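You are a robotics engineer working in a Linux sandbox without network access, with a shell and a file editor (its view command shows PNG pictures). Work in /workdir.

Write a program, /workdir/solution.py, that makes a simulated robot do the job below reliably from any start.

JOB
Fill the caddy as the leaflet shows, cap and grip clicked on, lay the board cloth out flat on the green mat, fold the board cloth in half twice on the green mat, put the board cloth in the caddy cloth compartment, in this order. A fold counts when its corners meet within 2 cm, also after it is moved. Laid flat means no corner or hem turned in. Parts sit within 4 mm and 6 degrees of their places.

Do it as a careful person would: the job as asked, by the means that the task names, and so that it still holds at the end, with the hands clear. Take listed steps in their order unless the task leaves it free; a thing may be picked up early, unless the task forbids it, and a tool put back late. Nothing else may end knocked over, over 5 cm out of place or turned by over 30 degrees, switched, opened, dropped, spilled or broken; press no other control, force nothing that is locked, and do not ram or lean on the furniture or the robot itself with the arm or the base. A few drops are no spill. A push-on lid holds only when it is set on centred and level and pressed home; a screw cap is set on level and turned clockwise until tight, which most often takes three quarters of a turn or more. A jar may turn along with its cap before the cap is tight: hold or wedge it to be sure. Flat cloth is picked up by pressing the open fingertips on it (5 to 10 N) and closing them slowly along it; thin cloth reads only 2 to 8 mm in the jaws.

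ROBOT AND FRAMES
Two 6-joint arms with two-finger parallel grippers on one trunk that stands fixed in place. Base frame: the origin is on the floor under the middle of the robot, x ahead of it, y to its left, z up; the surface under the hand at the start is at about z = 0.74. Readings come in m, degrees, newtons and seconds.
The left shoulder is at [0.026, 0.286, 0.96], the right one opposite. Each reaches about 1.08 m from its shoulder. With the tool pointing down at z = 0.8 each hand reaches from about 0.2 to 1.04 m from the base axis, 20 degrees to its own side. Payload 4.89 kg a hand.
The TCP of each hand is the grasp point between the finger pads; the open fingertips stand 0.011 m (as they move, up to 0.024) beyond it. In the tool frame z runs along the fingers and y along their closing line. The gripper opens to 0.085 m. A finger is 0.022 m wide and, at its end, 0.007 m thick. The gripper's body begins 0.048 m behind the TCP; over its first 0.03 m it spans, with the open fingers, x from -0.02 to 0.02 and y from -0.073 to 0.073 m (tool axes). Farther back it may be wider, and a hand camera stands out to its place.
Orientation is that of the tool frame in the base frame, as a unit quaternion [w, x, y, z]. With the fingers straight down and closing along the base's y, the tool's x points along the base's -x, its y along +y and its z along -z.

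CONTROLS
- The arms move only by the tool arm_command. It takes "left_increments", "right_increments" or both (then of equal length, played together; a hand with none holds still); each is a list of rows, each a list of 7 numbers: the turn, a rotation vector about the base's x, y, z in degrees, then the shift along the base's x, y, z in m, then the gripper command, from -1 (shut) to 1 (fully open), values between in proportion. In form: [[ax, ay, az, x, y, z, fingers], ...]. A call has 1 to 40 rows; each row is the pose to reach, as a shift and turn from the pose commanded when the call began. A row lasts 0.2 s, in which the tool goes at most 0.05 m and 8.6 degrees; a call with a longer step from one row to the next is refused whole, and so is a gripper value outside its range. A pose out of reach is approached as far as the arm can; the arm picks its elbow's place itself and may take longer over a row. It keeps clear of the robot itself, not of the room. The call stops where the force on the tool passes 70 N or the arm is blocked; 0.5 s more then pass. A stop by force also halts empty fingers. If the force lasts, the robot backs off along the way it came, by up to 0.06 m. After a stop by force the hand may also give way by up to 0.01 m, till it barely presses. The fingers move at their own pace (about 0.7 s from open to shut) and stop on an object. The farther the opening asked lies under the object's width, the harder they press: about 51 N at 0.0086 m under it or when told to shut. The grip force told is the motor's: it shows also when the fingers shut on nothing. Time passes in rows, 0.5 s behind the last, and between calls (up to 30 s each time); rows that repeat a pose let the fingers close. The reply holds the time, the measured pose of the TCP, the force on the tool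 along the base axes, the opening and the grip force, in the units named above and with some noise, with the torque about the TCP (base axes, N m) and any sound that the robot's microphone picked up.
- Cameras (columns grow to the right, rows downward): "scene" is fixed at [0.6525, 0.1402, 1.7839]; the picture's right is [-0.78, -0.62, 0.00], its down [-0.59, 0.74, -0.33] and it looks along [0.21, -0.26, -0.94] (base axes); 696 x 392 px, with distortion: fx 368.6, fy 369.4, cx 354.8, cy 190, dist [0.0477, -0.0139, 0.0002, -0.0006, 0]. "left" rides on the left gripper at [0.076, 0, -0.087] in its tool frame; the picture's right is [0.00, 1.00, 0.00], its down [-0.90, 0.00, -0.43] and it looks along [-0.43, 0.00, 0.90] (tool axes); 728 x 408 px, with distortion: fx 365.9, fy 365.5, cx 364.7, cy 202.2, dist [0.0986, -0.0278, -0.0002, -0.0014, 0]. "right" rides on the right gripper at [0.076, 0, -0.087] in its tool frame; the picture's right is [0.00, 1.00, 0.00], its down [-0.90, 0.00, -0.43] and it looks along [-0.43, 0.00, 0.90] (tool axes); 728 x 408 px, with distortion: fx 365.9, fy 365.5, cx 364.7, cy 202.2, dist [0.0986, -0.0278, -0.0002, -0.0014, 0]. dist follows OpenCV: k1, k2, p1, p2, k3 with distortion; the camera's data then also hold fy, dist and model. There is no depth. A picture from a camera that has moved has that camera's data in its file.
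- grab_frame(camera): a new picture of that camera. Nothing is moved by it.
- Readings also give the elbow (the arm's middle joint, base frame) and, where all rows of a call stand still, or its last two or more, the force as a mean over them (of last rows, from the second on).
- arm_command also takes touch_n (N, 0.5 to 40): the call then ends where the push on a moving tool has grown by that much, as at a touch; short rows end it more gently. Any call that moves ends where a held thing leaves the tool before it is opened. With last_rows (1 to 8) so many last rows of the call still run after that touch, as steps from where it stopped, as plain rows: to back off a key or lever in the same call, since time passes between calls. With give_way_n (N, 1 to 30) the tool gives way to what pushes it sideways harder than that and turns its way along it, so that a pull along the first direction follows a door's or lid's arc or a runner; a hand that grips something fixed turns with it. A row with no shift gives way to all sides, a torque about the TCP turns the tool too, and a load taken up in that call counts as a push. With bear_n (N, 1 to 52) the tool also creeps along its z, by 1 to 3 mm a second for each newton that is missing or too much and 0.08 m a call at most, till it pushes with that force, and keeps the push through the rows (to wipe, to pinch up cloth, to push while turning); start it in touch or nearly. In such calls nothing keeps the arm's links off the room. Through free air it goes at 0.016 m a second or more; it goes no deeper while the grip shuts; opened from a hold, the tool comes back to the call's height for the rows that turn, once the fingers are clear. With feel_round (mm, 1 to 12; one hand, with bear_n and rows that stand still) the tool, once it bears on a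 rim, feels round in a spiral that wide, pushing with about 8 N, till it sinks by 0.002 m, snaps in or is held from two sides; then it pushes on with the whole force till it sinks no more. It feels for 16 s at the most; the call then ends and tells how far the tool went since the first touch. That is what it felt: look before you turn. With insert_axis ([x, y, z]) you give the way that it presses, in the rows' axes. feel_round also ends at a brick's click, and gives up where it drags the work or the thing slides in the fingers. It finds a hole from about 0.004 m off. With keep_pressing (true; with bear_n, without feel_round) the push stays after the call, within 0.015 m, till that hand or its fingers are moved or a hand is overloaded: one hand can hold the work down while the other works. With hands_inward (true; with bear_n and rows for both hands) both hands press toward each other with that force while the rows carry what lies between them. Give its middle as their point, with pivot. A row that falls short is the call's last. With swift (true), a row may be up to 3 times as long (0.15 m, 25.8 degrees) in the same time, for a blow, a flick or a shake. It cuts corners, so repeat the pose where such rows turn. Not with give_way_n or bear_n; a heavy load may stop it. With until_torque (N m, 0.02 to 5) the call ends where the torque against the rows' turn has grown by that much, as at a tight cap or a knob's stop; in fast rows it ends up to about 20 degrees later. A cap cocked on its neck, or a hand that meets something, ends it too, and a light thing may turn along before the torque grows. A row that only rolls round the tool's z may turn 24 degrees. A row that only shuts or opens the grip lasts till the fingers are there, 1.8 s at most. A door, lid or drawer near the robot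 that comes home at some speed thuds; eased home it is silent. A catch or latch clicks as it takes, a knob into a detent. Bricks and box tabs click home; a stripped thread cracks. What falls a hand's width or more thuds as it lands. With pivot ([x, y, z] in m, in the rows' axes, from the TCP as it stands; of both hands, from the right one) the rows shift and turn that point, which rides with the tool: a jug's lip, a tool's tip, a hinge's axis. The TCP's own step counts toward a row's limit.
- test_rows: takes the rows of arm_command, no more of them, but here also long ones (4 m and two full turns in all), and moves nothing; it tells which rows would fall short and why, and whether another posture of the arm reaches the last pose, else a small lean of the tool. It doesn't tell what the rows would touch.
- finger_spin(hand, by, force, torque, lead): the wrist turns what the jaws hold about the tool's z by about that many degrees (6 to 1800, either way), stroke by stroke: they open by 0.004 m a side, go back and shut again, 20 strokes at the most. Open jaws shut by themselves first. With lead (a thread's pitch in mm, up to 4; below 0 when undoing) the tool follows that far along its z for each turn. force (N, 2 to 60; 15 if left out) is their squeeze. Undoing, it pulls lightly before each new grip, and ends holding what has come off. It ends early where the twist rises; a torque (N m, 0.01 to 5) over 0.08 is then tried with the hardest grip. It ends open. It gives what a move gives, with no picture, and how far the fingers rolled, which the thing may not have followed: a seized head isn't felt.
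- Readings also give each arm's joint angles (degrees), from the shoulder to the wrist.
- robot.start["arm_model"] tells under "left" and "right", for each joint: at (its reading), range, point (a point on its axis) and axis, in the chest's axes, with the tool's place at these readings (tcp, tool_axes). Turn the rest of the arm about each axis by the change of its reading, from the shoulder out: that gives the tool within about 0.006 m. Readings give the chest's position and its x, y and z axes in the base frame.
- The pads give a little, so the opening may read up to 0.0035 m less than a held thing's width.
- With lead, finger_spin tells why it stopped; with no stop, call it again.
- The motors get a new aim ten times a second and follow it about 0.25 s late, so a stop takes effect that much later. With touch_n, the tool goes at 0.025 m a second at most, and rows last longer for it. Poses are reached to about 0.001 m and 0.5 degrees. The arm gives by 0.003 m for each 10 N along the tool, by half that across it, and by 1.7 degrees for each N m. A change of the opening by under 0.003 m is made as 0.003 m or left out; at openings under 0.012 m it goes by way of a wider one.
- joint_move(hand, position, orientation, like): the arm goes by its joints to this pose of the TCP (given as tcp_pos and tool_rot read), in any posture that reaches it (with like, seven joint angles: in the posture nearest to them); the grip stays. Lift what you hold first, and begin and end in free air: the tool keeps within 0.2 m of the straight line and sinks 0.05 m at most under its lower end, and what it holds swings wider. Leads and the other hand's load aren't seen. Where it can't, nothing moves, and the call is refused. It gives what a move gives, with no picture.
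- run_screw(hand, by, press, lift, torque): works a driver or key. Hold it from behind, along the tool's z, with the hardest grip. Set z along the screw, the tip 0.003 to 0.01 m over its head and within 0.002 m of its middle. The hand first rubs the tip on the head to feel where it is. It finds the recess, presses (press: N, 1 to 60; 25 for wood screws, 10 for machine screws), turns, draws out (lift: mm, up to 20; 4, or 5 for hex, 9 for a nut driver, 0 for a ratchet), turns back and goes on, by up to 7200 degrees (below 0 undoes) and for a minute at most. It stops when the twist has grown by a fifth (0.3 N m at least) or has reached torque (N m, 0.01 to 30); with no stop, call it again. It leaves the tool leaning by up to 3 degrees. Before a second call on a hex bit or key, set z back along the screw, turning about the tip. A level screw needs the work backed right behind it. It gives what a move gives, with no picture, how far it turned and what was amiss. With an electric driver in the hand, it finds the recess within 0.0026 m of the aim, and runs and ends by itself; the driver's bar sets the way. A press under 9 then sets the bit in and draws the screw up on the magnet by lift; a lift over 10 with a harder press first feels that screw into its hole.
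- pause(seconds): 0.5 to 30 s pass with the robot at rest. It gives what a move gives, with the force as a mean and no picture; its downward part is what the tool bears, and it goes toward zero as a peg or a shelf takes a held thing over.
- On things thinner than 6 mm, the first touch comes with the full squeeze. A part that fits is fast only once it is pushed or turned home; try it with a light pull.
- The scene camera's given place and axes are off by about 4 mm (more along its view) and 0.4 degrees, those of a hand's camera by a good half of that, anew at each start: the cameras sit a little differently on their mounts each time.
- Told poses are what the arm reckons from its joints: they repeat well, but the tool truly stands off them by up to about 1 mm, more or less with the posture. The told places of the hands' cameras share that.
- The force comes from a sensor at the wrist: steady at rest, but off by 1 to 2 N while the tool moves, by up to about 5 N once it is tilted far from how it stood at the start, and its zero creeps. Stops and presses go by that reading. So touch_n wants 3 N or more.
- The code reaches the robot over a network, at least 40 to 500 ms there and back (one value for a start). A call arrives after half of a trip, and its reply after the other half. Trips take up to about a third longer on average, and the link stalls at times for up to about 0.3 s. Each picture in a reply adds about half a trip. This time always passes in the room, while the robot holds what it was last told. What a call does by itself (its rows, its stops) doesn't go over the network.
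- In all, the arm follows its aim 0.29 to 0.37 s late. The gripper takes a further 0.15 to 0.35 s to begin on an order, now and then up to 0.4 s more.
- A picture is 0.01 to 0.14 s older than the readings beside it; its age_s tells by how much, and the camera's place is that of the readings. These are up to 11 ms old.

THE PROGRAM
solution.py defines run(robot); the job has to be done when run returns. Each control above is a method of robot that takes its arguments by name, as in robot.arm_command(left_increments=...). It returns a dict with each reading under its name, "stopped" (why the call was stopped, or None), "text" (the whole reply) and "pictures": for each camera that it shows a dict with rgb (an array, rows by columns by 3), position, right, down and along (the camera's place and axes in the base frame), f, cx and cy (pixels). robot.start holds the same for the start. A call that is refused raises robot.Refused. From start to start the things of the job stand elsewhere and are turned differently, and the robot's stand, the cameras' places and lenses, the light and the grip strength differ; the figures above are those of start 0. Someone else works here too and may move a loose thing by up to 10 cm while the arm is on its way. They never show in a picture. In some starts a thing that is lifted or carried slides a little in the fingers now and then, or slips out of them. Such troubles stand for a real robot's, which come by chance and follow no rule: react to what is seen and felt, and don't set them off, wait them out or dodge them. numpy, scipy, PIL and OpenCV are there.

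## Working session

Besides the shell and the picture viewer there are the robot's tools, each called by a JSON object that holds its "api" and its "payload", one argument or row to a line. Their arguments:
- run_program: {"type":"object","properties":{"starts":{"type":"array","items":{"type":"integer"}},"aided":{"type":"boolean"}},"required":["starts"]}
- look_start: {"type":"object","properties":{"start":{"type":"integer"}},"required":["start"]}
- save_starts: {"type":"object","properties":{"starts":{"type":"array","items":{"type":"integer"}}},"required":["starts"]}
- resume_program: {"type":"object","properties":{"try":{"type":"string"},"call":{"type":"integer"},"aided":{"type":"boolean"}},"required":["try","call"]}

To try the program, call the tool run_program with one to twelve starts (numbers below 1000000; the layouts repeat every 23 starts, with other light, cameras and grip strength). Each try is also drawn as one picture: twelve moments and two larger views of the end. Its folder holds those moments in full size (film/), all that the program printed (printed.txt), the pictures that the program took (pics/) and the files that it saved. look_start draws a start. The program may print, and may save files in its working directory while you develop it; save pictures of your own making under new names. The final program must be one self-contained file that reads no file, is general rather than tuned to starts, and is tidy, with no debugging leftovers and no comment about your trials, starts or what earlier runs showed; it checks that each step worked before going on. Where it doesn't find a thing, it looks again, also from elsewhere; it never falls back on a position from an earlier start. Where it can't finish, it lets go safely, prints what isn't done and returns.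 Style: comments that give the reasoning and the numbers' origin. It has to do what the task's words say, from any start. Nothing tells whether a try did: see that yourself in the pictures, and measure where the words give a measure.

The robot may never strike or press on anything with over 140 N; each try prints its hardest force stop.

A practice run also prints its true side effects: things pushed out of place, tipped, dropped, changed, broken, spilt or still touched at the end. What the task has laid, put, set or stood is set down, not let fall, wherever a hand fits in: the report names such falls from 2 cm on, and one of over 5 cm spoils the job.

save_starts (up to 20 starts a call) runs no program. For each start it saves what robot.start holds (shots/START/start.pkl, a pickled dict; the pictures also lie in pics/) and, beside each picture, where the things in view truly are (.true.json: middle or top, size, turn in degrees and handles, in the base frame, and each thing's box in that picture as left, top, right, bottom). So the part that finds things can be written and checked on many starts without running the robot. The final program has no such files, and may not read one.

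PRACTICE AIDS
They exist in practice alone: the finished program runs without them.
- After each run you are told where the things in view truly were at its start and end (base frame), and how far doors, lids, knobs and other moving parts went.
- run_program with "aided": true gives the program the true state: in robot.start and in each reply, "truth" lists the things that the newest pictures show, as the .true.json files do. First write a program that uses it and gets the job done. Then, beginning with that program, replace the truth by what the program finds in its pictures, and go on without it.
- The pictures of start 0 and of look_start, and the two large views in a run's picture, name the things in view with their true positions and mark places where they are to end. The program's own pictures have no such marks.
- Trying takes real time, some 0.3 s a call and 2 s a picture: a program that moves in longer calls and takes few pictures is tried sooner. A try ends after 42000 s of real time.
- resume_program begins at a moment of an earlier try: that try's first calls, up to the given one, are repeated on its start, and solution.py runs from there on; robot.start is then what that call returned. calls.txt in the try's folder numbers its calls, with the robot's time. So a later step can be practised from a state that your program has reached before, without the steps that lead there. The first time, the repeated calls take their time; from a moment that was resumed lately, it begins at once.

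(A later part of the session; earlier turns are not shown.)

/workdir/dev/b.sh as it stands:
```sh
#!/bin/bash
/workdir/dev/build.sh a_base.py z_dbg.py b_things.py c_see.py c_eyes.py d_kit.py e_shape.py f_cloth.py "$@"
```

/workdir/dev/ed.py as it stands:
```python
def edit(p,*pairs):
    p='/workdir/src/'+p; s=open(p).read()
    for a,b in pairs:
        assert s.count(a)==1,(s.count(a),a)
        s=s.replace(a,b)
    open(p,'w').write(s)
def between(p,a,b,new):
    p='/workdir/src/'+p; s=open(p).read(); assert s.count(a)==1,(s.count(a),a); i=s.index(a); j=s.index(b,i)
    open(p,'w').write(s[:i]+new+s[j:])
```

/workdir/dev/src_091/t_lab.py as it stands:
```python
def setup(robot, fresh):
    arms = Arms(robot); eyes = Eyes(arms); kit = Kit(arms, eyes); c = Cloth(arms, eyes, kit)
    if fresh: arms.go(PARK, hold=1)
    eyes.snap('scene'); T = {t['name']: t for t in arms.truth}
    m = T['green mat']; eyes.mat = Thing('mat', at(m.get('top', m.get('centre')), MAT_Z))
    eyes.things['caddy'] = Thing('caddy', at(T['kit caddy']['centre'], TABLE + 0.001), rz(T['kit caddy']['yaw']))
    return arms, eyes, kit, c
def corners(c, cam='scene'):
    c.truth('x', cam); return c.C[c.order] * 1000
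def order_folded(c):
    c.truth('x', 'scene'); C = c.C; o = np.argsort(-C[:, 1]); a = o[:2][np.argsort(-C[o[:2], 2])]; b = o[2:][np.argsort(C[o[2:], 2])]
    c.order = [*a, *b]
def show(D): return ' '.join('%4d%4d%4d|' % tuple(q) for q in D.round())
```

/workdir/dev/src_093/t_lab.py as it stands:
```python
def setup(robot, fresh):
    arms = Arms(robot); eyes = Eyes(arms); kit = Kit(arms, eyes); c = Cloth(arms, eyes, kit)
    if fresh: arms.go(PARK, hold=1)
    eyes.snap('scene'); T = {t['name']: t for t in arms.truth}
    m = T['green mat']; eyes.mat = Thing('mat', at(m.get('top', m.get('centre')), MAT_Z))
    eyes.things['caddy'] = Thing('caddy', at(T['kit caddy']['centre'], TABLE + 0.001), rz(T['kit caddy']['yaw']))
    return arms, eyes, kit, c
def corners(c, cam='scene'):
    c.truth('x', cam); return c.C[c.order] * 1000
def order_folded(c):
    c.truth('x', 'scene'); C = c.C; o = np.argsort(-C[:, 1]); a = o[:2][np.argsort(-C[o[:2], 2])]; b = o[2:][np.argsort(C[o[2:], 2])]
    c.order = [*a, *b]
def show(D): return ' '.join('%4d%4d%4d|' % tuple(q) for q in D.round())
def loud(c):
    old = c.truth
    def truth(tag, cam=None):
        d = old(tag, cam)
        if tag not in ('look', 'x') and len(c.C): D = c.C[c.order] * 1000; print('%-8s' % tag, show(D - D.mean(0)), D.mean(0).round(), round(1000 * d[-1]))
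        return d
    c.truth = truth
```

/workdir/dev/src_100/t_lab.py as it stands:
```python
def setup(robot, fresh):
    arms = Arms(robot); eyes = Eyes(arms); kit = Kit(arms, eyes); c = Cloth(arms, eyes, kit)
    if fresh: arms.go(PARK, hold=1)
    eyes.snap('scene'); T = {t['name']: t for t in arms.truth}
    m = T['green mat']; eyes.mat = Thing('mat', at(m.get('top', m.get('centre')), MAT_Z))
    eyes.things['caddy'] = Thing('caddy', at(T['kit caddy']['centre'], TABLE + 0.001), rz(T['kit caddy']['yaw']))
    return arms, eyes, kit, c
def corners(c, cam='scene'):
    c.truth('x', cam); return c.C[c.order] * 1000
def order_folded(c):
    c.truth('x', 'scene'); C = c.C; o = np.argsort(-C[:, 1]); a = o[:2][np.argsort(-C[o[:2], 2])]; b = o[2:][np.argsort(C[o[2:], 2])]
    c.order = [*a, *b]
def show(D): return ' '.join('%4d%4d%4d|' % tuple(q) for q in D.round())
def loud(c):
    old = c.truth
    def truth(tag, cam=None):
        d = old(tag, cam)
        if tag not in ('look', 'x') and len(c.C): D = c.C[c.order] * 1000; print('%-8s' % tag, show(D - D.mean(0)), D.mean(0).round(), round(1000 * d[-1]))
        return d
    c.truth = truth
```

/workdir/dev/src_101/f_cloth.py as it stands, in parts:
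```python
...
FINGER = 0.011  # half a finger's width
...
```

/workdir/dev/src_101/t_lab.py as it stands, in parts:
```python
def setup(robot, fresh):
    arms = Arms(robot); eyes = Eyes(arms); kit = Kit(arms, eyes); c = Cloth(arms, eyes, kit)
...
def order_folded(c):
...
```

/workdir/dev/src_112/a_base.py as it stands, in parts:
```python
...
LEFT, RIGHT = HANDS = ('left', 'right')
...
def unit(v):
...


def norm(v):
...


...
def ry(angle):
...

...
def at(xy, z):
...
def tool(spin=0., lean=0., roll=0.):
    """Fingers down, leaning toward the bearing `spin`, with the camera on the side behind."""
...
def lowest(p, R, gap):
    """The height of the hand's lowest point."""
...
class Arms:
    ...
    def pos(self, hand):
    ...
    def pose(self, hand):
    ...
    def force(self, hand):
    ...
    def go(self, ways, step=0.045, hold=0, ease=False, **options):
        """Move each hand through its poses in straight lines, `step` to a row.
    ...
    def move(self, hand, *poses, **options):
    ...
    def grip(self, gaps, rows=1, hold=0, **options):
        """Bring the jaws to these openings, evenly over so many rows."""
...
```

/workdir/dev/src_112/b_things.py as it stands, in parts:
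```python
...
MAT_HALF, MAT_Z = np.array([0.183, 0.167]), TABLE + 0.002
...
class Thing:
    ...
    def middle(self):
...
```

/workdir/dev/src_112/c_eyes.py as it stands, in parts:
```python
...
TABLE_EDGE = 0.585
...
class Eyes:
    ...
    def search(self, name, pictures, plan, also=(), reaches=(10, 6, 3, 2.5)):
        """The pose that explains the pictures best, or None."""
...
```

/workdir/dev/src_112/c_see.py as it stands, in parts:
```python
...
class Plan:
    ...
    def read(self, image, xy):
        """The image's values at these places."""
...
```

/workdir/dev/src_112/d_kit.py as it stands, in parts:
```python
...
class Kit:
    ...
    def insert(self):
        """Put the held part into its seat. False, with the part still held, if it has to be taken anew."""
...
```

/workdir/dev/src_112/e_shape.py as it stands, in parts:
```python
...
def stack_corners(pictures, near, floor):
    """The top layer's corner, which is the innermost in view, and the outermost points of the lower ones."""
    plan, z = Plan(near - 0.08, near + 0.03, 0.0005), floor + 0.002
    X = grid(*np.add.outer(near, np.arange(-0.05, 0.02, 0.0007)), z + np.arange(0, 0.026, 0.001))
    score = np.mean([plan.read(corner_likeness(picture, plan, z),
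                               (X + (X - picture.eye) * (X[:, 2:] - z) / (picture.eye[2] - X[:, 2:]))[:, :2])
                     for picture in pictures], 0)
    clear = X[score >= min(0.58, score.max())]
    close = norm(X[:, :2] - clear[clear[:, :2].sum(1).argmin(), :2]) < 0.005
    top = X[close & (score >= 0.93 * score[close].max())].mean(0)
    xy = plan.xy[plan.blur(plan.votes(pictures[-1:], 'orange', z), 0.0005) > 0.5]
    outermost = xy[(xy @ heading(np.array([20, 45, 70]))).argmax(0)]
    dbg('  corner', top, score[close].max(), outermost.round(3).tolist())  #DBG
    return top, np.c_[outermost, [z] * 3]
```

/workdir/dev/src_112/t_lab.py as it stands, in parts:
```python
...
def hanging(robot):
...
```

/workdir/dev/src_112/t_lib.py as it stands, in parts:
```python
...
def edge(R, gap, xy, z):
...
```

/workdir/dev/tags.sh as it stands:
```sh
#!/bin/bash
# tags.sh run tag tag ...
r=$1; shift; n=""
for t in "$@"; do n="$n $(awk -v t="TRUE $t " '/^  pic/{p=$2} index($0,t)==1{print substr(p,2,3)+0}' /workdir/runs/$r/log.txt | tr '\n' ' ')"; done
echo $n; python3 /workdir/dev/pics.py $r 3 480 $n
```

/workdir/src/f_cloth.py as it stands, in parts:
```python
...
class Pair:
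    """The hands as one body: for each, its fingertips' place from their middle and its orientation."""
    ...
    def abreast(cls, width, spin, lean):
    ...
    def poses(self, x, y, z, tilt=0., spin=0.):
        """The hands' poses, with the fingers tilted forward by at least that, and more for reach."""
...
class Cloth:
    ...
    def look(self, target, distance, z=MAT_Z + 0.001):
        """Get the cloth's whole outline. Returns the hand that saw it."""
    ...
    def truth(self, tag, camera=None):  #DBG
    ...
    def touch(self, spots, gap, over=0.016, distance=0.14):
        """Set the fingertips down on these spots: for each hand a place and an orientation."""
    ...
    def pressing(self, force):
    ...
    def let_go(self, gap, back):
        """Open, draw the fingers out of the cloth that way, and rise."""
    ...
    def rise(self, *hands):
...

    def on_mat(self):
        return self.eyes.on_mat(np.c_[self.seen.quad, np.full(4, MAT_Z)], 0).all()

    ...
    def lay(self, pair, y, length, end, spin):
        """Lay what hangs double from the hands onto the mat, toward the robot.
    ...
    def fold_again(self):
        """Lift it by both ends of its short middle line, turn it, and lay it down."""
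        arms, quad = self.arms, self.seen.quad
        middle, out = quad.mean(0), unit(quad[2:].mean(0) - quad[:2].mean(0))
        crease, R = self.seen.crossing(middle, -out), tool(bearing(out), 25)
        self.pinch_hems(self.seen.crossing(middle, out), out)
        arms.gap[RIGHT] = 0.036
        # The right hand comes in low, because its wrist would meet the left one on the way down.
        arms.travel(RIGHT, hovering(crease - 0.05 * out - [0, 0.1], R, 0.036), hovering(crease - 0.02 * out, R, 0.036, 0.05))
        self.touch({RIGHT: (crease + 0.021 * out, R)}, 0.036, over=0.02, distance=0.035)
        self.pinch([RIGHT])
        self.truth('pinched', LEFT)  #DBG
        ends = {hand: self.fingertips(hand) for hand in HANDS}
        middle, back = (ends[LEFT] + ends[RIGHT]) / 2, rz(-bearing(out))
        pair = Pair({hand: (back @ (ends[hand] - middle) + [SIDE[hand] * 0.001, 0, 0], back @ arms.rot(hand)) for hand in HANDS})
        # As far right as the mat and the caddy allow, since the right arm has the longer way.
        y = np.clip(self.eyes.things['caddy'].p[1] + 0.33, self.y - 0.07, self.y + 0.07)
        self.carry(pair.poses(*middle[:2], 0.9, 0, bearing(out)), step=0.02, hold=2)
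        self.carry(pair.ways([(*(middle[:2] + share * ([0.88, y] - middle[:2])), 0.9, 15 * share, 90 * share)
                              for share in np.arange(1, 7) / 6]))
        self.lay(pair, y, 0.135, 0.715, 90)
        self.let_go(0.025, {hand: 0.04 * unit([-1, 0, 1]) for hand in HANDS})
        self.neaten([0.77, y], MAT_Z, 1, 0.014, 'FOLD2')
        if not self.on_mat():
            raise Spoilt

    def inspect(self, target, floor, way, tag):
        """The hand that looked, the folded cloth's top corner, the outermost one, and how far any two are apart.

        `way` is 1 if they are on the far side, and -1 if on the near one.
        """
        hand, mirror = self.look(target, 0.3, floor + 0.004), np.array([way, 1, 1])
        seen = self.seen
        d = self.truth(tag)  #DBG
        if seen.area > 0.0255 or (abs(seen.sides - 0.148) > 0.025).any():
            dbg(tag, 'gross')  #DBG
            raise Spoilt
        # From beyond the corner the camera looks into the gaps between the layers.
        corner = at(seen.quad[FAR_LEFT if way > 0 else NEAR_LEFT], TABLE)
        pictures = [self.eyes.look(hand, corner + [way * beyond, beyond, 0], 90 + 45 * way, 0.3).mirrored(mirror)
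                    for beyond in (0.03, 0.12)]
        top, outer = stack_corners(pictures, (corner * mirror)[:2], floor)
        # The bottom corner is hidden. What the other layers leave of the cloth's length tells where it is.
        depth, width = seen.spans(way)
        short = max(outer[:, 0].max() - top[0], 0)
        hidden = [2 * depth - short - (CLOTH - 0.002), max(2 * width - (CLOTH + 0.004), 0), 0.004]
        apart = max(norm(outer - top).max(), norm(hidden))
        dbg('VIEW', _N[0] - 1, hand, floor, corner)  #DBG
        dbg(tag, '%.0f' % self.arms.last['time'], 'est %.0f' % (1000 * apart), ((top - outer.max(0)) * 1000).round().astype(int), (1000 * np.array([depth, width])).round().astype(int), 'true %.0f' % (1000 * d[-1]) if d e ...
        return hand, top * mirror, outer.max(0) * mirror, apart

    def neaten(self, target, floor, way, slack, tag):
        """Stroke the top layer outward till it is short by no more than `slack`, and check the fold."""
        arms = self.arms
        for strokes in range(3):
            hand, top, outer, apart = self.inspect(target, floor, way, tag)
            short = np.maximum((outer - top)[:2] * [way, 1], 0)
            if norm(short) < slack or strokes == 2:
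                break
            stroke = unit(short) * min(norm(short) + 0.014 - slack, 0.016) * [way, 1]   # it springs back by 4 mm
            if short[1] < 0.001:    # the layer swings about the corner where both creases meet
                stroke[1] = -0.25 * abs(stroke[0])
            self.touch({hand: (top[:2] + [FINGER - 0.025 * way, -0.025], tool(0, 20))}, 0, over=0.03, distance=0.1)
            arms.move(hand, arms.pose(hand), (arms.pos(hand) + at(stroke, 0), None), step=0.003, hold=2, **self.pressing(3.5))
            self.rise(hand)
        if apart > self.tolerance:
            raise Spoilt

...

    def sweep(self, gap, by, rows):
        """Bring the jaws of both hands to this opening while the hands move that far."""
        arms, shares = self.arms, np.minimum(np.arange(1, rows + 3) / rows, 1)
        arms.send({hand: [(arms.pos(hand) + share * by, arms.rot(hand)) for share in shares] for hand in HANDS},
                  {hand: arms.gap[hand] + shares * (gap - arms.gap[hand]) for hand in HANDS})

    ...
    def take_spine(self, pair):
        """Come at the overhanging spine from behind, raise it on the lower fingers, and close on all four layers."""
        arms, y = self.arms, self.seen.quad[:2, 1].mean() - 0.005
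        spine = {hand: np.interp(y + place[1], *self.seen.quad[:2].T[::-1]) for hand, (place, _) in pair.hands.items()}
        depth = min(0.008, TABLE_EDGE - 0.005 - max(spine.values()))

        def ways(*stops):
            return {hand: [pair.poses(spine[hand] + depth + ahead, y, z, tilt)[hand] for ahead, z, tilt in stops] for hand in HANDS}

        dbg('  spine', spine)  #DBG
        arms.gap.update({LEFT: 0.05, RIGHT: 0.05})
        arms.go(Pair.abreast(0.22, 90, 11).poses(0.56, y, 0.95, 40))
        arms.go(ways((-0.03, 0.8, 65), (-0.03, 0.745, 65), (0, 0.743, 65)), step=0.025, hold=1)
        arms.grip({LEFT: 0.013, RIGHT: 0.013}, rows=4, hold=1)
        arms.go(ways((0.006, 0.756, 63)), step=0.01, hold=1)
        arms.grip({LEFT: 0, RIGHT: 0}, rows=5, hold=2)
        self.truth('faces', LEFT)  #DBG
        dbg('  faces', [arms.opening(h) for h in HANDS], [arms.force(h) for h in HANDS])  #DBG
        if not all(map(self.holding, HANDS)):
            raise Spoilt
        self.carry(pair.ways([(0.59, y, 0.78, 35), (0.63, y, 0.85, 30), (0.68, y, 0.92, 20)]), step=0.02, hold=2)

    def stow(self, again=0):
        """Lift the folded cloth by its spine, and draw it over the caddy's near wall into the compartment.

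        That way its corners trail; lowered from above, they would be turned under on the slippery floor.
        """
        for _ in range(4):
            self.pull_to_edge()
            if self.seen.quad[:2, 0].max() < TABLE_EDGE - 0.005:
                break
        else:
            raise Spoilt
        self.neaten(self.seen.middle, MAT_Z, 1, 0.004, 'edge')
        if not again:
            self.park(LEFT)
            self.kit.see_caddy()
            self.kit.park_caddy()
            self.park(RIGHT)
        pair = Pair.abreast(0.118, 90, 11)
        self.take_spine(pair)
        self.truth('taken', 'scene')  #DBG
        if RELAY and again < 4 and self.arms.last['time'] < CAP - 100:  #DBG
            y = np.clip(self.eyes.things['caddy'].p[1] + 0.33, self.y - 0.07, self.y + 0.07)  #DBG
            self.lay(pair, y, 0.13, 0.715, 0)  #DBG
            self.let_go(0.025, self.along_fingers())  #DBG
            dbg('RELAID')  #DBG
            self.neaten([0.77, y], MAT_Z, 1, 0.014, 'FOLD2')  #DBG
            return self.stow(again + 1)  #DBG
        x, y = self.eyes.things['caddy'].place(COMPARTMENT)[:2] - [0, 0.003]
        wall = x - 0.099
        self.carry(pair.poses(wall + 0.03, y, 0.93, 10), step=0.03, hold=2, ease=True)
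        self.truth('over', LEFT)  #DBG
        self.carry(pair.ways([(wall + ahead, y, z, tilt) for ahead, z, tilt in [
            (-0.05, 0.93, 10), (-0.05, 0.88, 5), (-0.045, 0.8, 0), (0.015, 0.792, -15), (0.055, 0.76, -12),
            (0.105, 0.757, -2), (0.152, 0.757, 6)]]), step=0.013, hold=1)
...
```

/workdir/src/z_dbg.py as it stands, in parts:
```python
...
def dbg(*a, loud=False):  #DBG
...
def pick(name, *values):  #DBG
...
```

```bash
cd /workdir && python - <<'E'
import sys; sys.path.insert(0,'dev')
from ed import *
between('f_cloth.py',"    def sweep(self","        self.truth('faces', LEFT)",'''    def spine(self, pair):
        """The middle of the folded cloth's near side in y, and for each hand its x there."""
        y = self.seen.quad[:2, 1].mean() - 0.004
        return y, {hand: np.interp(y + place[1], *self.seen.quad[:2].T[::-1]) for hand, (place, _) in pair.hands.items()}

    def drag(self, inside, to):
        """Press on the folded cloth so far inside its spine, and drag it until the spine is at x = `to`."""
        arms, pair = self.arms, Pair.abreast(0.11, 90, 9)
        y, spine = self.spine(pair)
        arms.go(Pair.abreast(0.22, 90, 15).poses(spine[LEFT], y, 0.93))
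        # Tilted, the shut fingers press with their near edge, 0.007 from their middle.
        self.touch({hand: ([spine[hand] + inside + 0.007, y + place[1]], ry(-18) @ R)
                    for hand, (place, R) in pair.hands.items()}, 0, over=0.025)
        arms.go({hand: [(arms.pos(hand) + [share * (to - spine[hand]), 0, 0], None) for share in (0, 0, 1)]
                 for hand in HANDS}, step=0.008, hold=2, **self.pressing(pick('force', *FORCES) if inside < 0.03 else 7))
        dbg('  drag', inside, spine, [arms.force(h) for h in HANDS], loud=LAB); self.truth('pulled', LEFT)  #DBG
        self.rise(*HANDS)
        self.look([to + 0.08, y], 0.3, MAT_Z + 0.004)

    def pull_to_edge(self):
        """Drag the folded cloth until its spine stands out over the table's edge.

        A pinch from above would take only the top layer. The layers slide on each other (friction
        0.45) more easily than on the mat (0.65), so there the fingers press on the very fold.
        On the bare table (0.23) the cloth slides as a whole, wherever it is pressed.
        """
        for attempt in range(6):
            spine = self.seen.quad[:2, 0].max()
            if spine < TABLE_EDGE - 0.011:
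                return
            if spine > 0.612:
                self.drag(pick('inside', *INSIDES) + 0.002 * attempt, TABLE_EDGE + 0.008)
            else:
                self.drag(0.034, TABLE_EDGE - 0.024)
        raise Spoilt

    def take_spine(self, pair):
        """Come at the overhanging spine from behind, raise it on the lower fingers, and close on all four layers."""
        arms, (y, spine) = self.arms, self.spine(pair)
        depth = min(0.008, TABLE_EDGE - 0.005 - max(spine.values()))

        def ways(*stops):
            return {hand: [pair.poses(spine[hand] + depth + ahead, y, z, tilt)[hand] for ahead, z, tilt in stops] for hand in HANDS}

        dbg('  spine', spine)  #DBG
        arms.gap.update({LEFT: 0.05, RIGHT: 0.05})
        arms.go(Pair.abreast(0.22, 90, 11).poses(0.56, y, 0.95, 40))
        arms.go(ways((-0.03, 0.8, 65), (-0.03, 0.745, 65), (0, 0.743, 65)), step=0.025, hold=1)
        arms.grip({LEFT: 0.013, RIGHT: 0.013}, rows=4, hold=1)
        arms.go(ways((0.006, 0.756, 63)), step=0.01, hold=1)
        arms.grip({LEFT: 0, RIGHT: 0}, rows=5, hold=2)
''')
between('f_cloth.py',"        for _ in range(4):\n            self.pull_to_edge()","        if not again:",'''        self.pull_to_edge()
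        self.neaten(self.seen.middle, [0.003, -0.003], 'edge')
        self.pull_to_edge()
''')
between('f_cloth.py',"    def neaten(self","        if apart > self.tolerance",'''    def neaten(self, target, lead, tag):
        """Stroke the top layer until its corner leads the outermost one by about that, and check the fold."""
        arms = self.arms
        for strokes in range(3):
            hand, top, outer, apart = self.inspect(target, MAT_Z, 1, tag)
            short = (outer - top)[:2] + lead
            if norm(short) < 0.009 or strokes == 2:
                break
            stroke = unit(short) * min(norm(short) + 0.003, 0.016)      # it springs back a little
            self.touch({hand: (top[:2] + [FINGER - 0.025, -0.025], tool(0, 20))}, 0, over=0.03, distance=0.1)
            arms.move(hand, arms.pose(hand), (arms.pos(hand) + at(stroke, 0), None), step=0.003, hold=2, **self.pressing(3.5))
            self.rise(hand)
''')
edit('f_cloth.py',
("        self.neaten([0.77, y], MAT_Z, 1, 0.014, 'FOLD2')\n        if not","        self.neaten([0.77, y], [-0.004, 0], 'FOLD2')\n        if not"),
("self.neaten([0.77, y], MAT_Z, 1, 0.014, 'FOLD2')  #DBG","self.neaten([0.77, y], [-0.004, 0], 'FOLD2')  #DBG"),
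("outer.max(0) * mirror, apart","outer[0] * mirror, apart"))
edit('e_shape.py',("clear[clear[:, :2].sum(1).argmin(), :2]","clear[(clear @ [1, 0.5, 0]).argmin(), :2]"))
E
sed -i 's/^GAPS, RELAY = .*/FORCES, INSIDES, RELAY = (5, 10), (0.001, 0.005), True  #DBG/' src/z_dbg.py
cat > src/t_x.py <<'E'
LAB, CAP = True, 960
def run(robot):
    arms, eyes, kit, c, pair, y = hanging(robot)
    c.lay(pair, y, 0.135, 0.715, 90)
    c.let_go(0.025, {hand: 0.04 * unit([-1, 0, 1]) for hand in HANDS})
    c.neaten([0.77, y], [-0.004, 0], 'FOLD2')
    c.stow()
E
dev/b.sh t_lab.py t_x.py
```

```text
2447 ../solution.py
```

{"api": "resume_program", "payload": {
  "try": "101_start158",
  "call": 290,
  "aided": true
}}

```text
start 158: the program crashed; ended at 993 s after 183 calls; force stops 0; side effects: none; picture: runs/117_start158/film.png
truly, at the start (base frame, m): kit caddy middle [0.876, -0.032, 0.76], turned -152.0 degrees; kit pen middle [0.945, -0.428, 0.812], turned -90.0 degrees; kit pen middle [0.945, -0.336, 0.812], turned -90.0 degrees; kit pen middle [0.945, -0.474, 0.812], turned -90.0 degrees; kit pen middle [0.945, -0.382, 0.812], turned -90.0 degrees; cleaner bottle middle [1.022, -0.536, 0.798], turned -98.0 degrees; eraser pad middle [0.681, -0.345, 0.751], turned 91.0 degrees; spray cap middle [0.875, -0.475, 0.755], turned 24.0 degrees; eraser grip middle [0.797, -0.384, 0.751], turned 154.0 degrees; board cloth middle [0.835, 0.378, 0.76], its own corners [[0.767, 0.287, 0.741], [0.861, 0.357, 0.741], [0.846, 0.514, 0.741], [0.879, 0.317, 0.75]], 21% lying open; green mat top [0.835, 0.108, 0.742], turned -90.0 degrees; caddy cloth compartment top [0.852, 0.015, 0.747], turned -152.0 degrees
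truly, at the end (base frame, m): kit caddy middle [0.754, -0.293, 0.758], turned -90.0 degrees; kit pen middle [0.887, -0.21, 0.812], turned 23.0 degrees; kit pen middle [0.888, -0.246, 0.812], turned 42.0 degrees; kit pen middle [0.888, -0.282, 0.812], turned -1.0 degrees; kit pen middle [0.889, -0.318, 0.812], turned -7.0 degrees; cleaner bottle middle [0.859, -0.366, 0.803], turned -7.0 degrees; eraser pad middle [0.836, -0.258, 0.782], turned 90.0 degrees; spray cap middle [0.859, -0.366, 0.851], turned 108.0 degrees; eraser grip middle [0.836, -0.258, 0.797], turned -90.0 degrees; board cloth middle [0.645, 0.051, 0.745], its own corners [[0.699, 0.131, 0.746], [0.711, 0.128, 0.743], [0.727, 0.115, 0.743], [0.729, 0.102, 0.748]], 27% lying open; green mat top [0.835, 0.108, 0.742], turned -90.0 degrees; caddy cloth compartment top [0.702, -0.294, 0.744], turned -90.0 degrees
 0   7| [989. 113. 770.] 22
laid1      -4   2  -3|    2   0  -2|    4  -4   2|   -2   2   4| [848. 114. 746.] 10
FOLD2      -3   1  -3|    3   0  -2|    3  -3   2|   -3   1   3| [848. 114. 746.] 9
FOLD2 802 est 12 [-7  2  1] [154 151] true 9
  drag 0.0010 {'left': np.float64(0.7001264535083083), 'right': np.float64(0.7013953301045461)} [array([2.96, 0.9 , 6.2 ]), array([2.69, 0.66, 5.54])]
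pulled     -2   2  -3|    4   0  -2|    3  -4   3|   -5   2   3| [847. 114. 746.] 10
  drag 0.0070 {'left': np.float64(0.6997154050515223), 'right': np.float64(0.7015038151409021)} [array([1.08, 0.56, 5.94]), array([ 3.1 , -0.04,  6.43])]
pulled      8  -4  -2|   14  -3   0|   13  -6   3|  -34  13  -2| [753. 157. 745.] 51
  drag 0.0050 {'left': np.float64(0.6214022630772658), 'right': np.float64(0.6598887470046153)} [array([ 2.28,  0.77, 11.25]), array([ 5.53,  0.4 , 10.44])]
pulled      9  -4  -2|   14  -2   0|   13  -6   3|  -35  10  -2| [723. 164. 745.] 51
  drag 0.0110 {'left': np.float64(0.592536212550109), 'right': np.float64(0.639277677429931)} [array([-1.62,  1.33, 10.58]), array([ 2.52,  0.92, 10.55])]
pulled      8  -1  -2|   12  -3   0|   12 -12   4|  -33  16  -2| [730. 138. 745.] 53
  drag 0.0340 {'left': np.float64(0.5906547369271818), 'right': np.float64(0.6035885797712216)} [array([1.6 , 0.96, 7.69]), array([1.53, 0.59, 7.72])]
pulled      8   0  -2|   12  -4   0|   10 -12   3|  -31  16  -2| [704. 130. 745.] 50
edge        8  -1  -2|   12  -3   0|   10 -13   3|  -31  17  -2| [703. 129. 745.] 51
edge 938 est 48 [-42   1   0] [157 164] true 51
edge        0   6  -2|   14  -6   0|   12 -16   4|  -26  16  -2| [712. 122. 744.] 49
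edge 966 est 43 [-36   1   1] [163 158] true 49
edge       -6   9  -2|   10  -4  -2|   12 -17   3|  -18  12   1| [716. 119. 745.] 42
edge 993 est 32 [-28   2   1] [161 153] true 42
Traceback (most recent call last):
  File "solution.py", line 2445, in run
    c.stow()
    ~~~~~~^^
  File "solution.py", line 2375, in stow
    return self.stow(again + 1)  #DBG
           ~~~~~~~~~^^^^^^^^^^^
  File "solution.py", line 2359, in stow
    self.neaten(self.seen.middle, [0.003, -0.003], 'edge')
    ~~~~~~~~~~~^^^^^^^^^^^^^^^^^^^^^^^^^^^^^^^^^^^^^^^^^^^
  File "solution.py", line 2292, in neaten
    raise Spoilt
<run_path>.Spoilt
```

```bash
cd /workdir && grep PICK runs/117_start158/log.txt | tr '\n' ' '; head -32 runs/117_start158/printed.txt | cut -c1-170 | sed 's/np.float64//g'
```

```text
PICK inside 0.0050 PICK force 5 PICK inside 0.0010 PICK force 5 PICK inside 0.0050 PICK force 10 PICK inside 0.0010 PICK force 5 PICK inside 0.0050 PICK force 5 PICK inside 0.0010 PICK force 10 PICK inside 0.0050 PICK force 10 turned    -12  -3   0|   -4   3  -4|   -2  -3  -4|   18   4   8| [982. 106. 774.] 31
laid       -4  -2  -3|    3   1  -1|    5  -1   1|   -3   3   3| [845. 112. 746.] 10
FOLD2      -5  -2  -3|    3   1  -1|    4  -1   1|   -3   3   2| [846. 112. 746.] 10
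FOLD2 600 est 17 [-8  2  2] [157 152] true 10
  drag 0.0050 {'left': (0.6959657873990233), 'right': (0.7046728078601244)} [array([1.4 , 0.79, 5.71]), array([3.26, 0.16, 5.54])]
pulled     -2  -3  -3|    5   2  -1|    6  -1   1|   -8   2   2| [737. 148. 746.] 14
  drag 0.0030 {'left': (0.602696461999558), 'right': (0.6440379873438753)} [array([1.2 , 0.72, 5.14]), array([3.61, 0.42, 5.86])]
pulled     -2  -2  -3|    6   1  -1|    6  -2   2|   -8   2   2| [730. 147. 746.] 15
  drag 0.0090 {'left': (0.5948935819614305), 'right': (0.6349925109148564)} [array([ 1.3 ,  1.31, 10.82]), array([ 3.26,  0.61, 10.74])]
pulled     -1   2  -4|    5   0  -2|    4  -5   2|   -8   2   4| [733. 120. 746.] 14
  drag 0.0340 {'left': (0.5906169516591784), 'right': (0.595736541911046)} [array([1.67, 0.58, 7.41]), array([2.2 , 0.43, 7.28])]
pulled     -1   2  -3|    5   0  -2|    4  -4   2|   -9   2   3| [705. 116. 746.] 15
edge       -2   2  -3|    6   0  -2|    4  -4   2|   -8   2   3| [704. 116. 746.] 15
edge 708 est 15 [-14   1   1] [147 151] true 15
edge       -4   5  -3|    4   1  -1|    2  -3   1|   -2  -2   4| [708. 113. 746.] 11
edge 735 est 9 [-5 -6  6] [151 151] true 11
faces      -5   5  -3|    3   1  -1|    3  -4   1|   -1  -2   3| [709. 113. 746.] 13
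taken      -9   2   2|   -5   1  -4|   -3  -3  -3|   16  -1   4| [688. 114. 786.] 25
hung       -7   1   1|   -4   2  -4|   -2  -4  -3|   14   0   7| [989. 113. 770.] 22
laid1      -4   2  -3|    2   0  -2|    4  -4   2|   -2   2   4| [848. 114. 746.] 10
FOLD2      -3   1  -3|    3   0  -2|    3  -3   2|   -3   1   3| [848. 114. 746.] 9
FOLD2 802 est 12 [-7  2  1] [154 151] true 9
  drag 0.0010 {'left': (0.7001264535083083), 'right': (0.7013953301045461)} [array([2.96, 0.9 , 6.2 ]), array([2.69, 0.66, 5.54])]
pulled     -2   2  -3|    4   0  -2|    3  -4   3|   -5   2   3| [847. 114. 746.] 10
  drag 0.0070 {'left': (0.6997154050515223), 'right': (0.7015038151409021)} [array([1.08, 0.56, 5.94]), array([ 3.1 , -0.04,  6.43])]
pulled      8  -4  -2|   14  -3   0|   13  -6   3|  -34  13  -2| [753. 157. 745.] 51
  drag 0.0050 {'left': (0.6214022630772658), 'right': (0.6598887470046153)} [array([ 2.28,  0.77, 11.25]), array([ 5.53,  0.4 , 10.44])]
pulled      9  -4  -2|   14  -2   0|   13  -6   3|  -35  10  -2| [723. 164. 745.] 51
  drag 0.0110 {'left': (0.592536212550109), 'right': (0.639277677429931)} [array([-1.62,  1.33, 10.58]), array([ 2.52,  0.92, 10.55])]
pulled      8  -1  -2|   12  -3   0|   12 -12   4|  -33  16  -2| [730. 138. 745.] 53
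  drag 0.0340 {'left': (0.5906547369271818), 'right': (0.6035885797712216)} [array([1.6 , 0.96, 7.69]), array([1.53, 0.59, 7.72])]
pulled      8   0  -2|   12  -4   0|   10 -12   3|  -31  16  -2| [704. 130. 745.] 50
```

```bash
cd /workdir && python - <<'E'
import glob,re,numpy as np
R=[]
for f in sorted(glob.glob('runs/10[01]_*/log.txt')):
    L=open(f).read().split('\n'); new=False
    for i,l in enumerate(L):
        if l.startswith('TRUE laid '): new=True
        if l.startswith('  seen area') and new:
            q=np.array(eval(re.search(r'quad (\[\[.*?\]\])',l)[1])); a=float(l.split()[2]); new=False
            if a<0.0255: R.append([q[0,0],q[1,0]])
R=np.array(R)*1000; print(R.T.round().astype(int)); print(np.median(R,0),R.std(0))
E
grep -h '^mat' runs/101_*/log.txt | cut -c1-60; grep -n "def on_mat" -A4 src/c_eyes.py; dev/tags.sh 117_start158 pulled
```

```text
[[679 671 674 673 668 673 669 676 675 674 667 665 670 675 668 670 670 703
  705 707 700 702 719 701 703 701 701 706 706 702 702 700 716 701 701]
 [661 664 665 666 670 667 670 668 669 670 670 668 670 667 668 669 668 695
  695 697 699 699 689 698 698 699 695 696 694 688 699 698 691 696 697]]
[700. 688.] [16.9083001  14.32753877]
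mat [0.8347 0.1089 0.742 ] 0.2824 0.9956 [ 0.0032 -0.0001  0
mat [0.8352 0.0584 0.742 ] 0.0230 0.9675 [ 0.0032 -0.0004  0
mat [0.8344 0.0072 0.742 ] -0.0210 0.9702 [ 0.0033 -0.0014  
mat [0.836  0.1084 0.742 ] -0.0323 0.9083 [ 0.0003  0.0015  
mat [0.836  0.1074 0.742 ] -0.1054 0.8545 [ 0.001   0.0012  
mat [0.8361 0.0594 0.742 ] 0.3003 0.8872 [ 0.002   0.0007  0
mat [0.8347 0.108  0.742 ] 0.2753 0.9977 [ 0.0033 -0.0012  0
mat [0.8354 0.1066 0.742 ] -0.1060 0.9978 [ 0.0012 -0.0007  
mat [0.8349 0.1072 0.742 ] 0.1998 0.9977 [ 0.002  -0.0007  0
mat [0.835  0.2092 0.742 ] 0.0352 0.9152 [ 0.0014  0.0011  0
131:    def on_mat(self, p, margin):
132-        return (abs((p - self.mat.p) @ self.mat.R)[..., :2] < MAT_HALF + margin).all(-1)
133-
134-    # ---- searching
135-
7 9 11 13 28 31 34 37 39
```

View /workdir/dev/a.png

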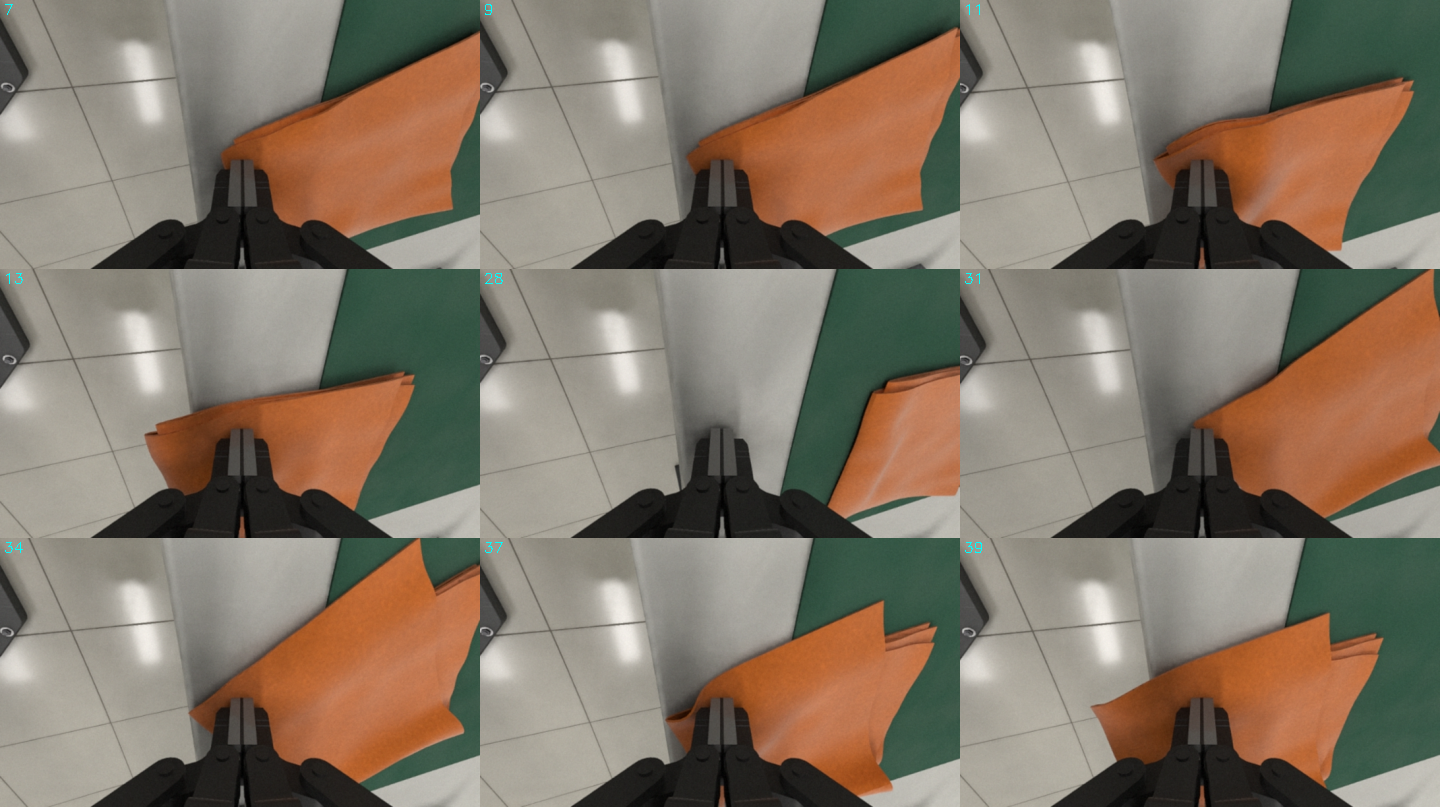

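```bash
cd /workdir && python - <<'E'
import sys; sys.path.insert(0,'dev')
from ed import *
edit('f_cloth.py',
("        self.lay(pair, y, 0.135, 0.715, 90)\n","        self.lay(pair, y, 0.135, self.eyes.mat.p[0] - MAT_HALF[0] + 0.017, 90)     # the spine flush with the mat's edge\n"),
("self.lay(pair, y, 0.13, 0.715, 0)  #DBG","self.lay(pair, y, 0.13, self.eyes.mat.p[0] - MAT_HALF[0] + 0.015, 0)  #DBG"),
("""'FOLD2')
        if not self.on_mat():""","""'FOLD2')
        if not self.on_mat(0.012):"""),
("    def on_mat(self):\n        return self.eyes.on_mat(np.c_[self.seen.quad, np.full(4, MAT_Z)], 0).all()","    def on_mat(self, margin=0.):\n        return self.eyes.on_mat(np.c_[self.seen.quad, np.full(4, MAT_Z)], margin).all()"),
("dbg('  drag', inside, spine, ","dbg('  drag', inside, np.array([*spine.values()]), "),
("dbg('  spine', spine)","dbg('  spine', np.array([*spine.values()]))"),
)
E
sed -i 's/^FORCES, INSIDES, RELAY = .*/FORCES, INSIDES, RELAY = (9,), (0.011, 0.015), True  #DBG/' src/z_dbg.py
sed -i 's/0.715, 90/0.669, 90/; s/True, 960/True, 880/' src/t_x.py; dev/b.sh t_lab.py t_x.py
```

```text
2447 ../solution.py
```

{"api": "resume_program", "payload": {
  "try": "101_start158",
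  "call": 290,
  "aided": true
}}

```text
start 158: the program crashed; ended at 962 s after 168 calls; force stops 0; side effects: none; picture: runs/118_start158/film.png
truly, at the start (base frame, m): kit caddy middle [0.876, -0.032, 0.76], turned -152.0 degrees; kit pen middle [0.945, -0.428, 0.812], turned -90.0 degrees; kit pen middle [0.945, -0.336, 0.812], turned -90.0 degrees; kit pen middle [0.945, -0.474, 0.812], turned -90.0 degrees; kit pen middle [0.945, -0.382, 0.812], turned -90.0 degrees; cleaner bottle middle [1.022, -0.536, 0.798], turned -98.0 degrees; eraser pad middle [0.681, -0.345, 0.751], turned 91.0 degrees; spray cap middle [0.875, -0.475, 0.755], turned 24.0 degrees; eraser grip middle [0.797, -0.384, 0.751], turned 154.0 degrees; board cloth middle [0.835, 0.378, 0.76], its own corners [[0.767, 0.287, 0.741], [0.861, 0.357, 0.741], [0.846, 0.514, 0.741], [0.879, 0.317, 0.75]], 21% lying open; green mat top [0.835, 0.108, 0.742], turned -90.0 degrees; caddy cloth compartment top [0.852, 0.015, 0.747], turned -152.0 degrees
truly, at the end (base frame, m): kit caddy middle [0.754, -0.293, 0.758], turned -90.0 degrees; kit pen middle [0.887, -0.21, 0.812], turned 23.0 degrees; kit pen middle [0.888, -0.246, 0.812], turned 42.0 degrees; kit pen middle [0.888, -0.282, 0.812], turned -1.0 degrees; kit pen middle [0.889, -0.318, 0.812], turned -7.0 degrees; cleaner bottle middle [0.859, -0.366, 0.803], turned -7.0 degrees; eraser pad middle [0.836, -0.258, 0.782], turned 90.0 degrees; spray cap middle [0.859, -0.366, 0.851], turned 108.0 degrees; eraser grip middle [0.836, -0.258, 0.797], turned -90.0 degrees; board cloth middle [0.642, 0.037, 0.745], its own corners [[0.717, 0.098, 0.748], [0.708, 0.11, 0.745], [0.725, 0.097, 0.743], [0.727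, 0.089, 0.751]], 27% lying open; green mat top [0.835, 0.108, 0.742], turned -90.0 degrees; caddy cloth compartment top [0.702, -0.294, 0.744], turned -90.0 degrees
-27  13   3| [702. 111. 746.] 44
edge 664 est 40 [-37  14   2] [155 161] true 44
edge       -1   2  -4|    9   0  -3|   10 -12   1|  -19   9   6| [708. 107. 747.] 36
edge 691 est 30 [-27   9   5] [155 155] true 36
edge       -7   6  -3|    7   2  -2|   10 -12   3|  -11   4   3| [714. 102. 746.] 27
edge 719 est 20 [-19   5   1] [154 150] true 27
faces      -6   6  -3|    7   1  -2|   10 -11   3|  -11   4   3| [713. 103. 746.] 26
taken     -12   8   4|   -2   1 -12|    0  -6 -10|   14  -2  16| [687.  98. 786.] 32
hung      -15   7   2|    0   1 -12|    4  -8 -10|   11  -1  20| [993. 106. 772.] 33
laid1      -7   8  -3|   11   0  -3|   11  -8   3|  -15  -2   3| [799. 108. 747.] 27
FOLD2      -7   8  -3|   12   0  -4|   11  -8   3|  -15  -2   3| [799. 108. 747.] 28
FOLD2 788 est 29 [-29 -10   4] [162 147] true 28
FOLD2     -12   8  -3|    8   0  -4|   10  -8   3|   -6   0   3| [804. 108. 747.] 27
FOLD2 817 est 15 [-15  -8   4] [159 149] true 27
FOLD2     -16   9  -2|    3   0  -3|   13  -8   3|    0   0   2| [808. 107. 746.] 34
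FOLD2 845 est 21 [-13  -6   1] [161 153] true 34
  drag 0.0110 [0.661  0.6565] [array([ 2.26,  0.55, 10.17]), array([ 1.96,  0.83, 11.09])]
pulled     -3   6  -4|   10  -6  -2|   10 -12   4|  -16  12   0| [757.  99. 746.] 36
  drag 0.0340 [0.6082 0.6003] [array([1.54, 0.51, 7.98]), array([1.46, 0.18, 7.99])]
pulled     -3   5  -3|   11  -6  -1|    9 -11   4|  -18  12   1| [712. 106. 746.] 36
edge       -3   5  -4|   11  -6  -2|   10 -11   4|  -18  12   0| [711. 106. 746.] 36
edge 907 est 34 [-28   8   1] [158 155] true 36
edge       -6   8  -5|    8  -3  -4|    8  -9   3|   -8   4   7| [714. 103. 748.] 23
edge 934 est 22 [-17   0   9] [156 149] true 23
edge      -11  12  -2|    6  -2  -4|    8 -10   4|   -2   0   1| [719.  98. 747.] 29
edge 962 est 25 [ -8 -11   3] [158 157] true 29
Traceback (most recent call last):
  File "solution.py", line 2445, in run
    c.stow()
    ~~~~~~^^
  File "solution.py", line 2375, in stow
    return self.stow(again + 1)  #DBG
           ~~~~~~~~~^^^^^^^^^^^
  File "solution.py", line 2359, in stow
    self.neaten(self.seen.middle, [0.003, -0.003], 'edge')
    ~~~~~~~~~~~^^^^^^^^^^^^^^^^^^^^^^^^^^^^^^^^^^^^^^^^^^^
  File "solution.py", line 2292, in neaten
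    raise Spoilt
<run_path>.Spoilt
```

```bash
cd /workdir && grep 'PICK ins' runs/118_start158/log.txt | tr '\n' ' '; head -24 runs/118_start158/printed.txt | cut -c1-170 | sed 's/np.float64//g'
```

```text
PICK inside 0.0150 PICK inside 0.0110 turned    -12  -3   0|   -4   3  -4|   -2  -3  -4|   18   4   8| [982. 106. 774.] 31
laid       -5  -1  -3|    3   0  -1|    4  -2   1|   -3   2   3| [800. 113. 746.] 10
FOLD2      -5  -1  -3|    3   0  -1|    4  -2   1|   -3   2   3| [800. 113. 746.] 10
FOLD2 602 est 14 [-8  2  3] [156 150] true 10
  drag 0.0150 [0.6508 0.6582] [array([ 2.08, -0.26,  9.24]), array([ 2.67,  1.33, 10.19])]
pulled      3  -2  -3|   12  -3  -2|   11  -9   2|  -26  13   2| [748. 108. 746.] 43
  drag 0.0340 [0.6059 0.6071] [array([1.3 , 0.22, 7.77]), array([2.11, 0.52, 7.72])]
pulled      5  -2  -3|   11  -1  -1|   10 -11   1|  -27  14   3| [703. 110. 746.] 45
edge        5  -2  -3|   11  -1  -1|   10 -11   1|  -27  13   3| [702. 111. 746.] 44
edge 664 est 40 [-37  14   2] [155 161] true 44
edge       -1   2  -4|    9   0  -3|   10 -12   1|  -19   9   6| [708. 107. 747.] 36
edge 691 est 30 [-27   9   5] [155 155] true 36
edge       -7   6  -3|    7   2  -2|   10 -12   3|  -11   4   3| [714. 102. 746.] 27
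edge 719 est 20 [-19   5   1] [154 150] true 27
faces      -6   6  -3|    7   1  -2|   10 -11   3|  -11   4   3| [713. 103. 746.] 26
taken     -12   8   4|   -2   1 -12|    0  -6 -10|   14  -2  16| [687.  98. 786.] 32
hung      -15   7   2|    0   1 -12|    4  -8 -10|   11  -1  20| [993. 106. 772.] 33
laid1      -7   8  -3|   11   0  -3|   11  -8   3|  -15  -2   3| [799. 108. 747.] 27
FOLD2      -7   8  -3|   12   0  -4|   11  -8   3|  -15  -2   3| [799. 108. 747.] 28
FOLD2 788 est 29 [-29 -10   4] [162 147] true 28
FOLD2     -12   8  -3|    8   0  -4|   10  -8   3|   -6   0   3| [804. 108. 747.] 27
FOLD2 817 est 15 [-15  -8   4] [159 149] true 27
FOLD2     -16   9  -2|    3   0  -3|   13  -8   3|    0   0   2| [808. 107. 746.] 34
FOLD2 845 est 21 [-13  -6   1] [161 153] true 34
```

```bash
cd /workdir && python - <<'E'
import cv2,numpy as np
r=lambda n,a,b,c,d,f:cv2.resize(cv2.imread(f'runs/118_start158/v{n:03d}_left.png')[a:b,c:d],(700,480),interpolation=cv2.INTER_CUBIC)
cv2.imwrite('dev/a.png',np.hstack([r(7,130,330,230,520,2),r(8,40,290,190,555,2)]))
E
grep -n -B2 -A6 "^  drag 0.0150" runs/118_start158/log.txt | cut -c1-250
```

```text
18-PICK inside 0.0150
19-PICK force 9
20:  drag 0.0150 [0.6508 0.6582] [array([ 2.08, -0.26,  9.24]), array([ 2.67,  1.33, 10.19])]
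21-  pic v008_left 621.1000
22-TRUE pulled 621 [[0.722, 0.121, 0.748], [0.751, 0.106, 0.743], [0.76, 0.105, 0.744], [0.759, 0.099, 0.748]] open 0.2700 top 0.7940 pairs [7, 9, 12, 33, 41, 43]
23-  pic v009_left 629.6000
24-TRUE look 630 [[0.719, 0.123, 0.748], [0.749, 0.106, 0.743], [0.758, 0.106, 0.744], [0.757, 0.099, 0.748]] open 0.2700 top 0.7680 pairs [8, 9, 12, 35, 43, 45]
25-  seen area 0.0225 quad [[0.607, -0.037], [0.606, 0.113], [0.747, 0.113], [0.761, -0.042]] sides [150 141 156 153] missing [ 2 11  9  8]
26-  drag 0.0340 [0.6059 0.6071] [array([1.3 , 0.22, 7.77]), array([2.11, 0.52, 7.72])]
```

View /workdir/dev/a.png

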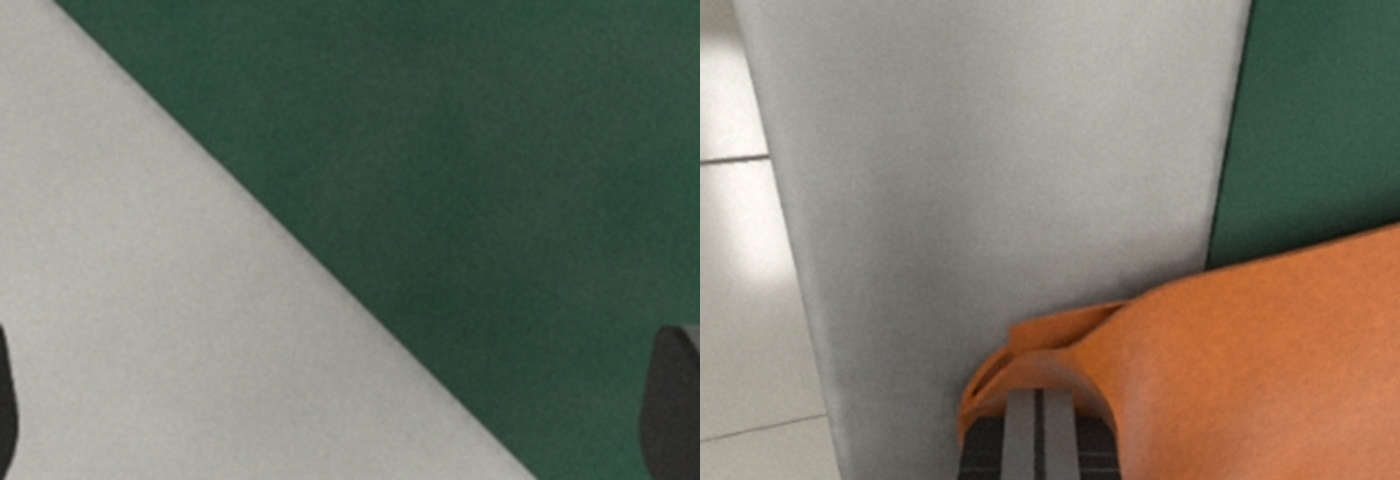

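```bash
cd /workdir && cat > src/t_y.py <<'E'
LAB = True
def drag(c, inside, d, force, lean, tilt, width=0.08):
    arms, quad = c.arms, c.seen.quad
    print('DRAG', inside, d, force, lean, tilt)
    pair = Pair.abreast(width, 90, lean); y, spine = c.spine(pair)
    arms.go(Pair.abreast(0.22, 90, 15).poses(spine[LEFT], y, 0.93))
    c.touch({hand: ([spine[hand] + inside, y + place[1]], ry(-tilt) @ R) for hand, (place, R) in pair.hands.items()}, 0, over=0.03)
    arms.go({hand: [(arms.pos(hand) + share * at(d, 0), None) for share in (0, 0, 0, 1)] for hand in HANDS}, step=0.008, hold=2, **c.pressing(force))
    print([arms.force(h) for h in HANDS], [float(round(lowest(*arms.pose(h), 0), 4)) for h in HANDS])
    c.truth('pulled', LEFT)
    c.rise(*HANDS)
    c.look(c.seen.middle + d, 0.3, MAT_Z + 0.004); c.truth('after'); print((1000 * (c.seen.quad[:2] - quad[:2])).round().tolist())
def run(robot):
    arms, eyes, kit, c, pair, y = hanging(robot)
    c.lay(pair, y, 0.135, 0.76, 90)
    c.let_go(0.025, {hand: 0.04 * unit([-1, 0, 1]) for hand in HANDS})
    c.look([0.83, y], 0.3, MAT_Z + 0.004); c.truth('FOLD2')
    drag(c, 0.02, [-0.02, 0.07], 4, 30, 0)
    drag(c, 0.02, [-0.035, -0.07], 4, 30, 0)
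    drag(c, 0.034, [-0.02, 0.07], 4, 30, 0)
    drag(c, 0.02, [-0.02, -0.07], 8, 30, 0)
E
dev/b.sh t_lab.py t_y.py
```

```text
2461 ../solution.py
```

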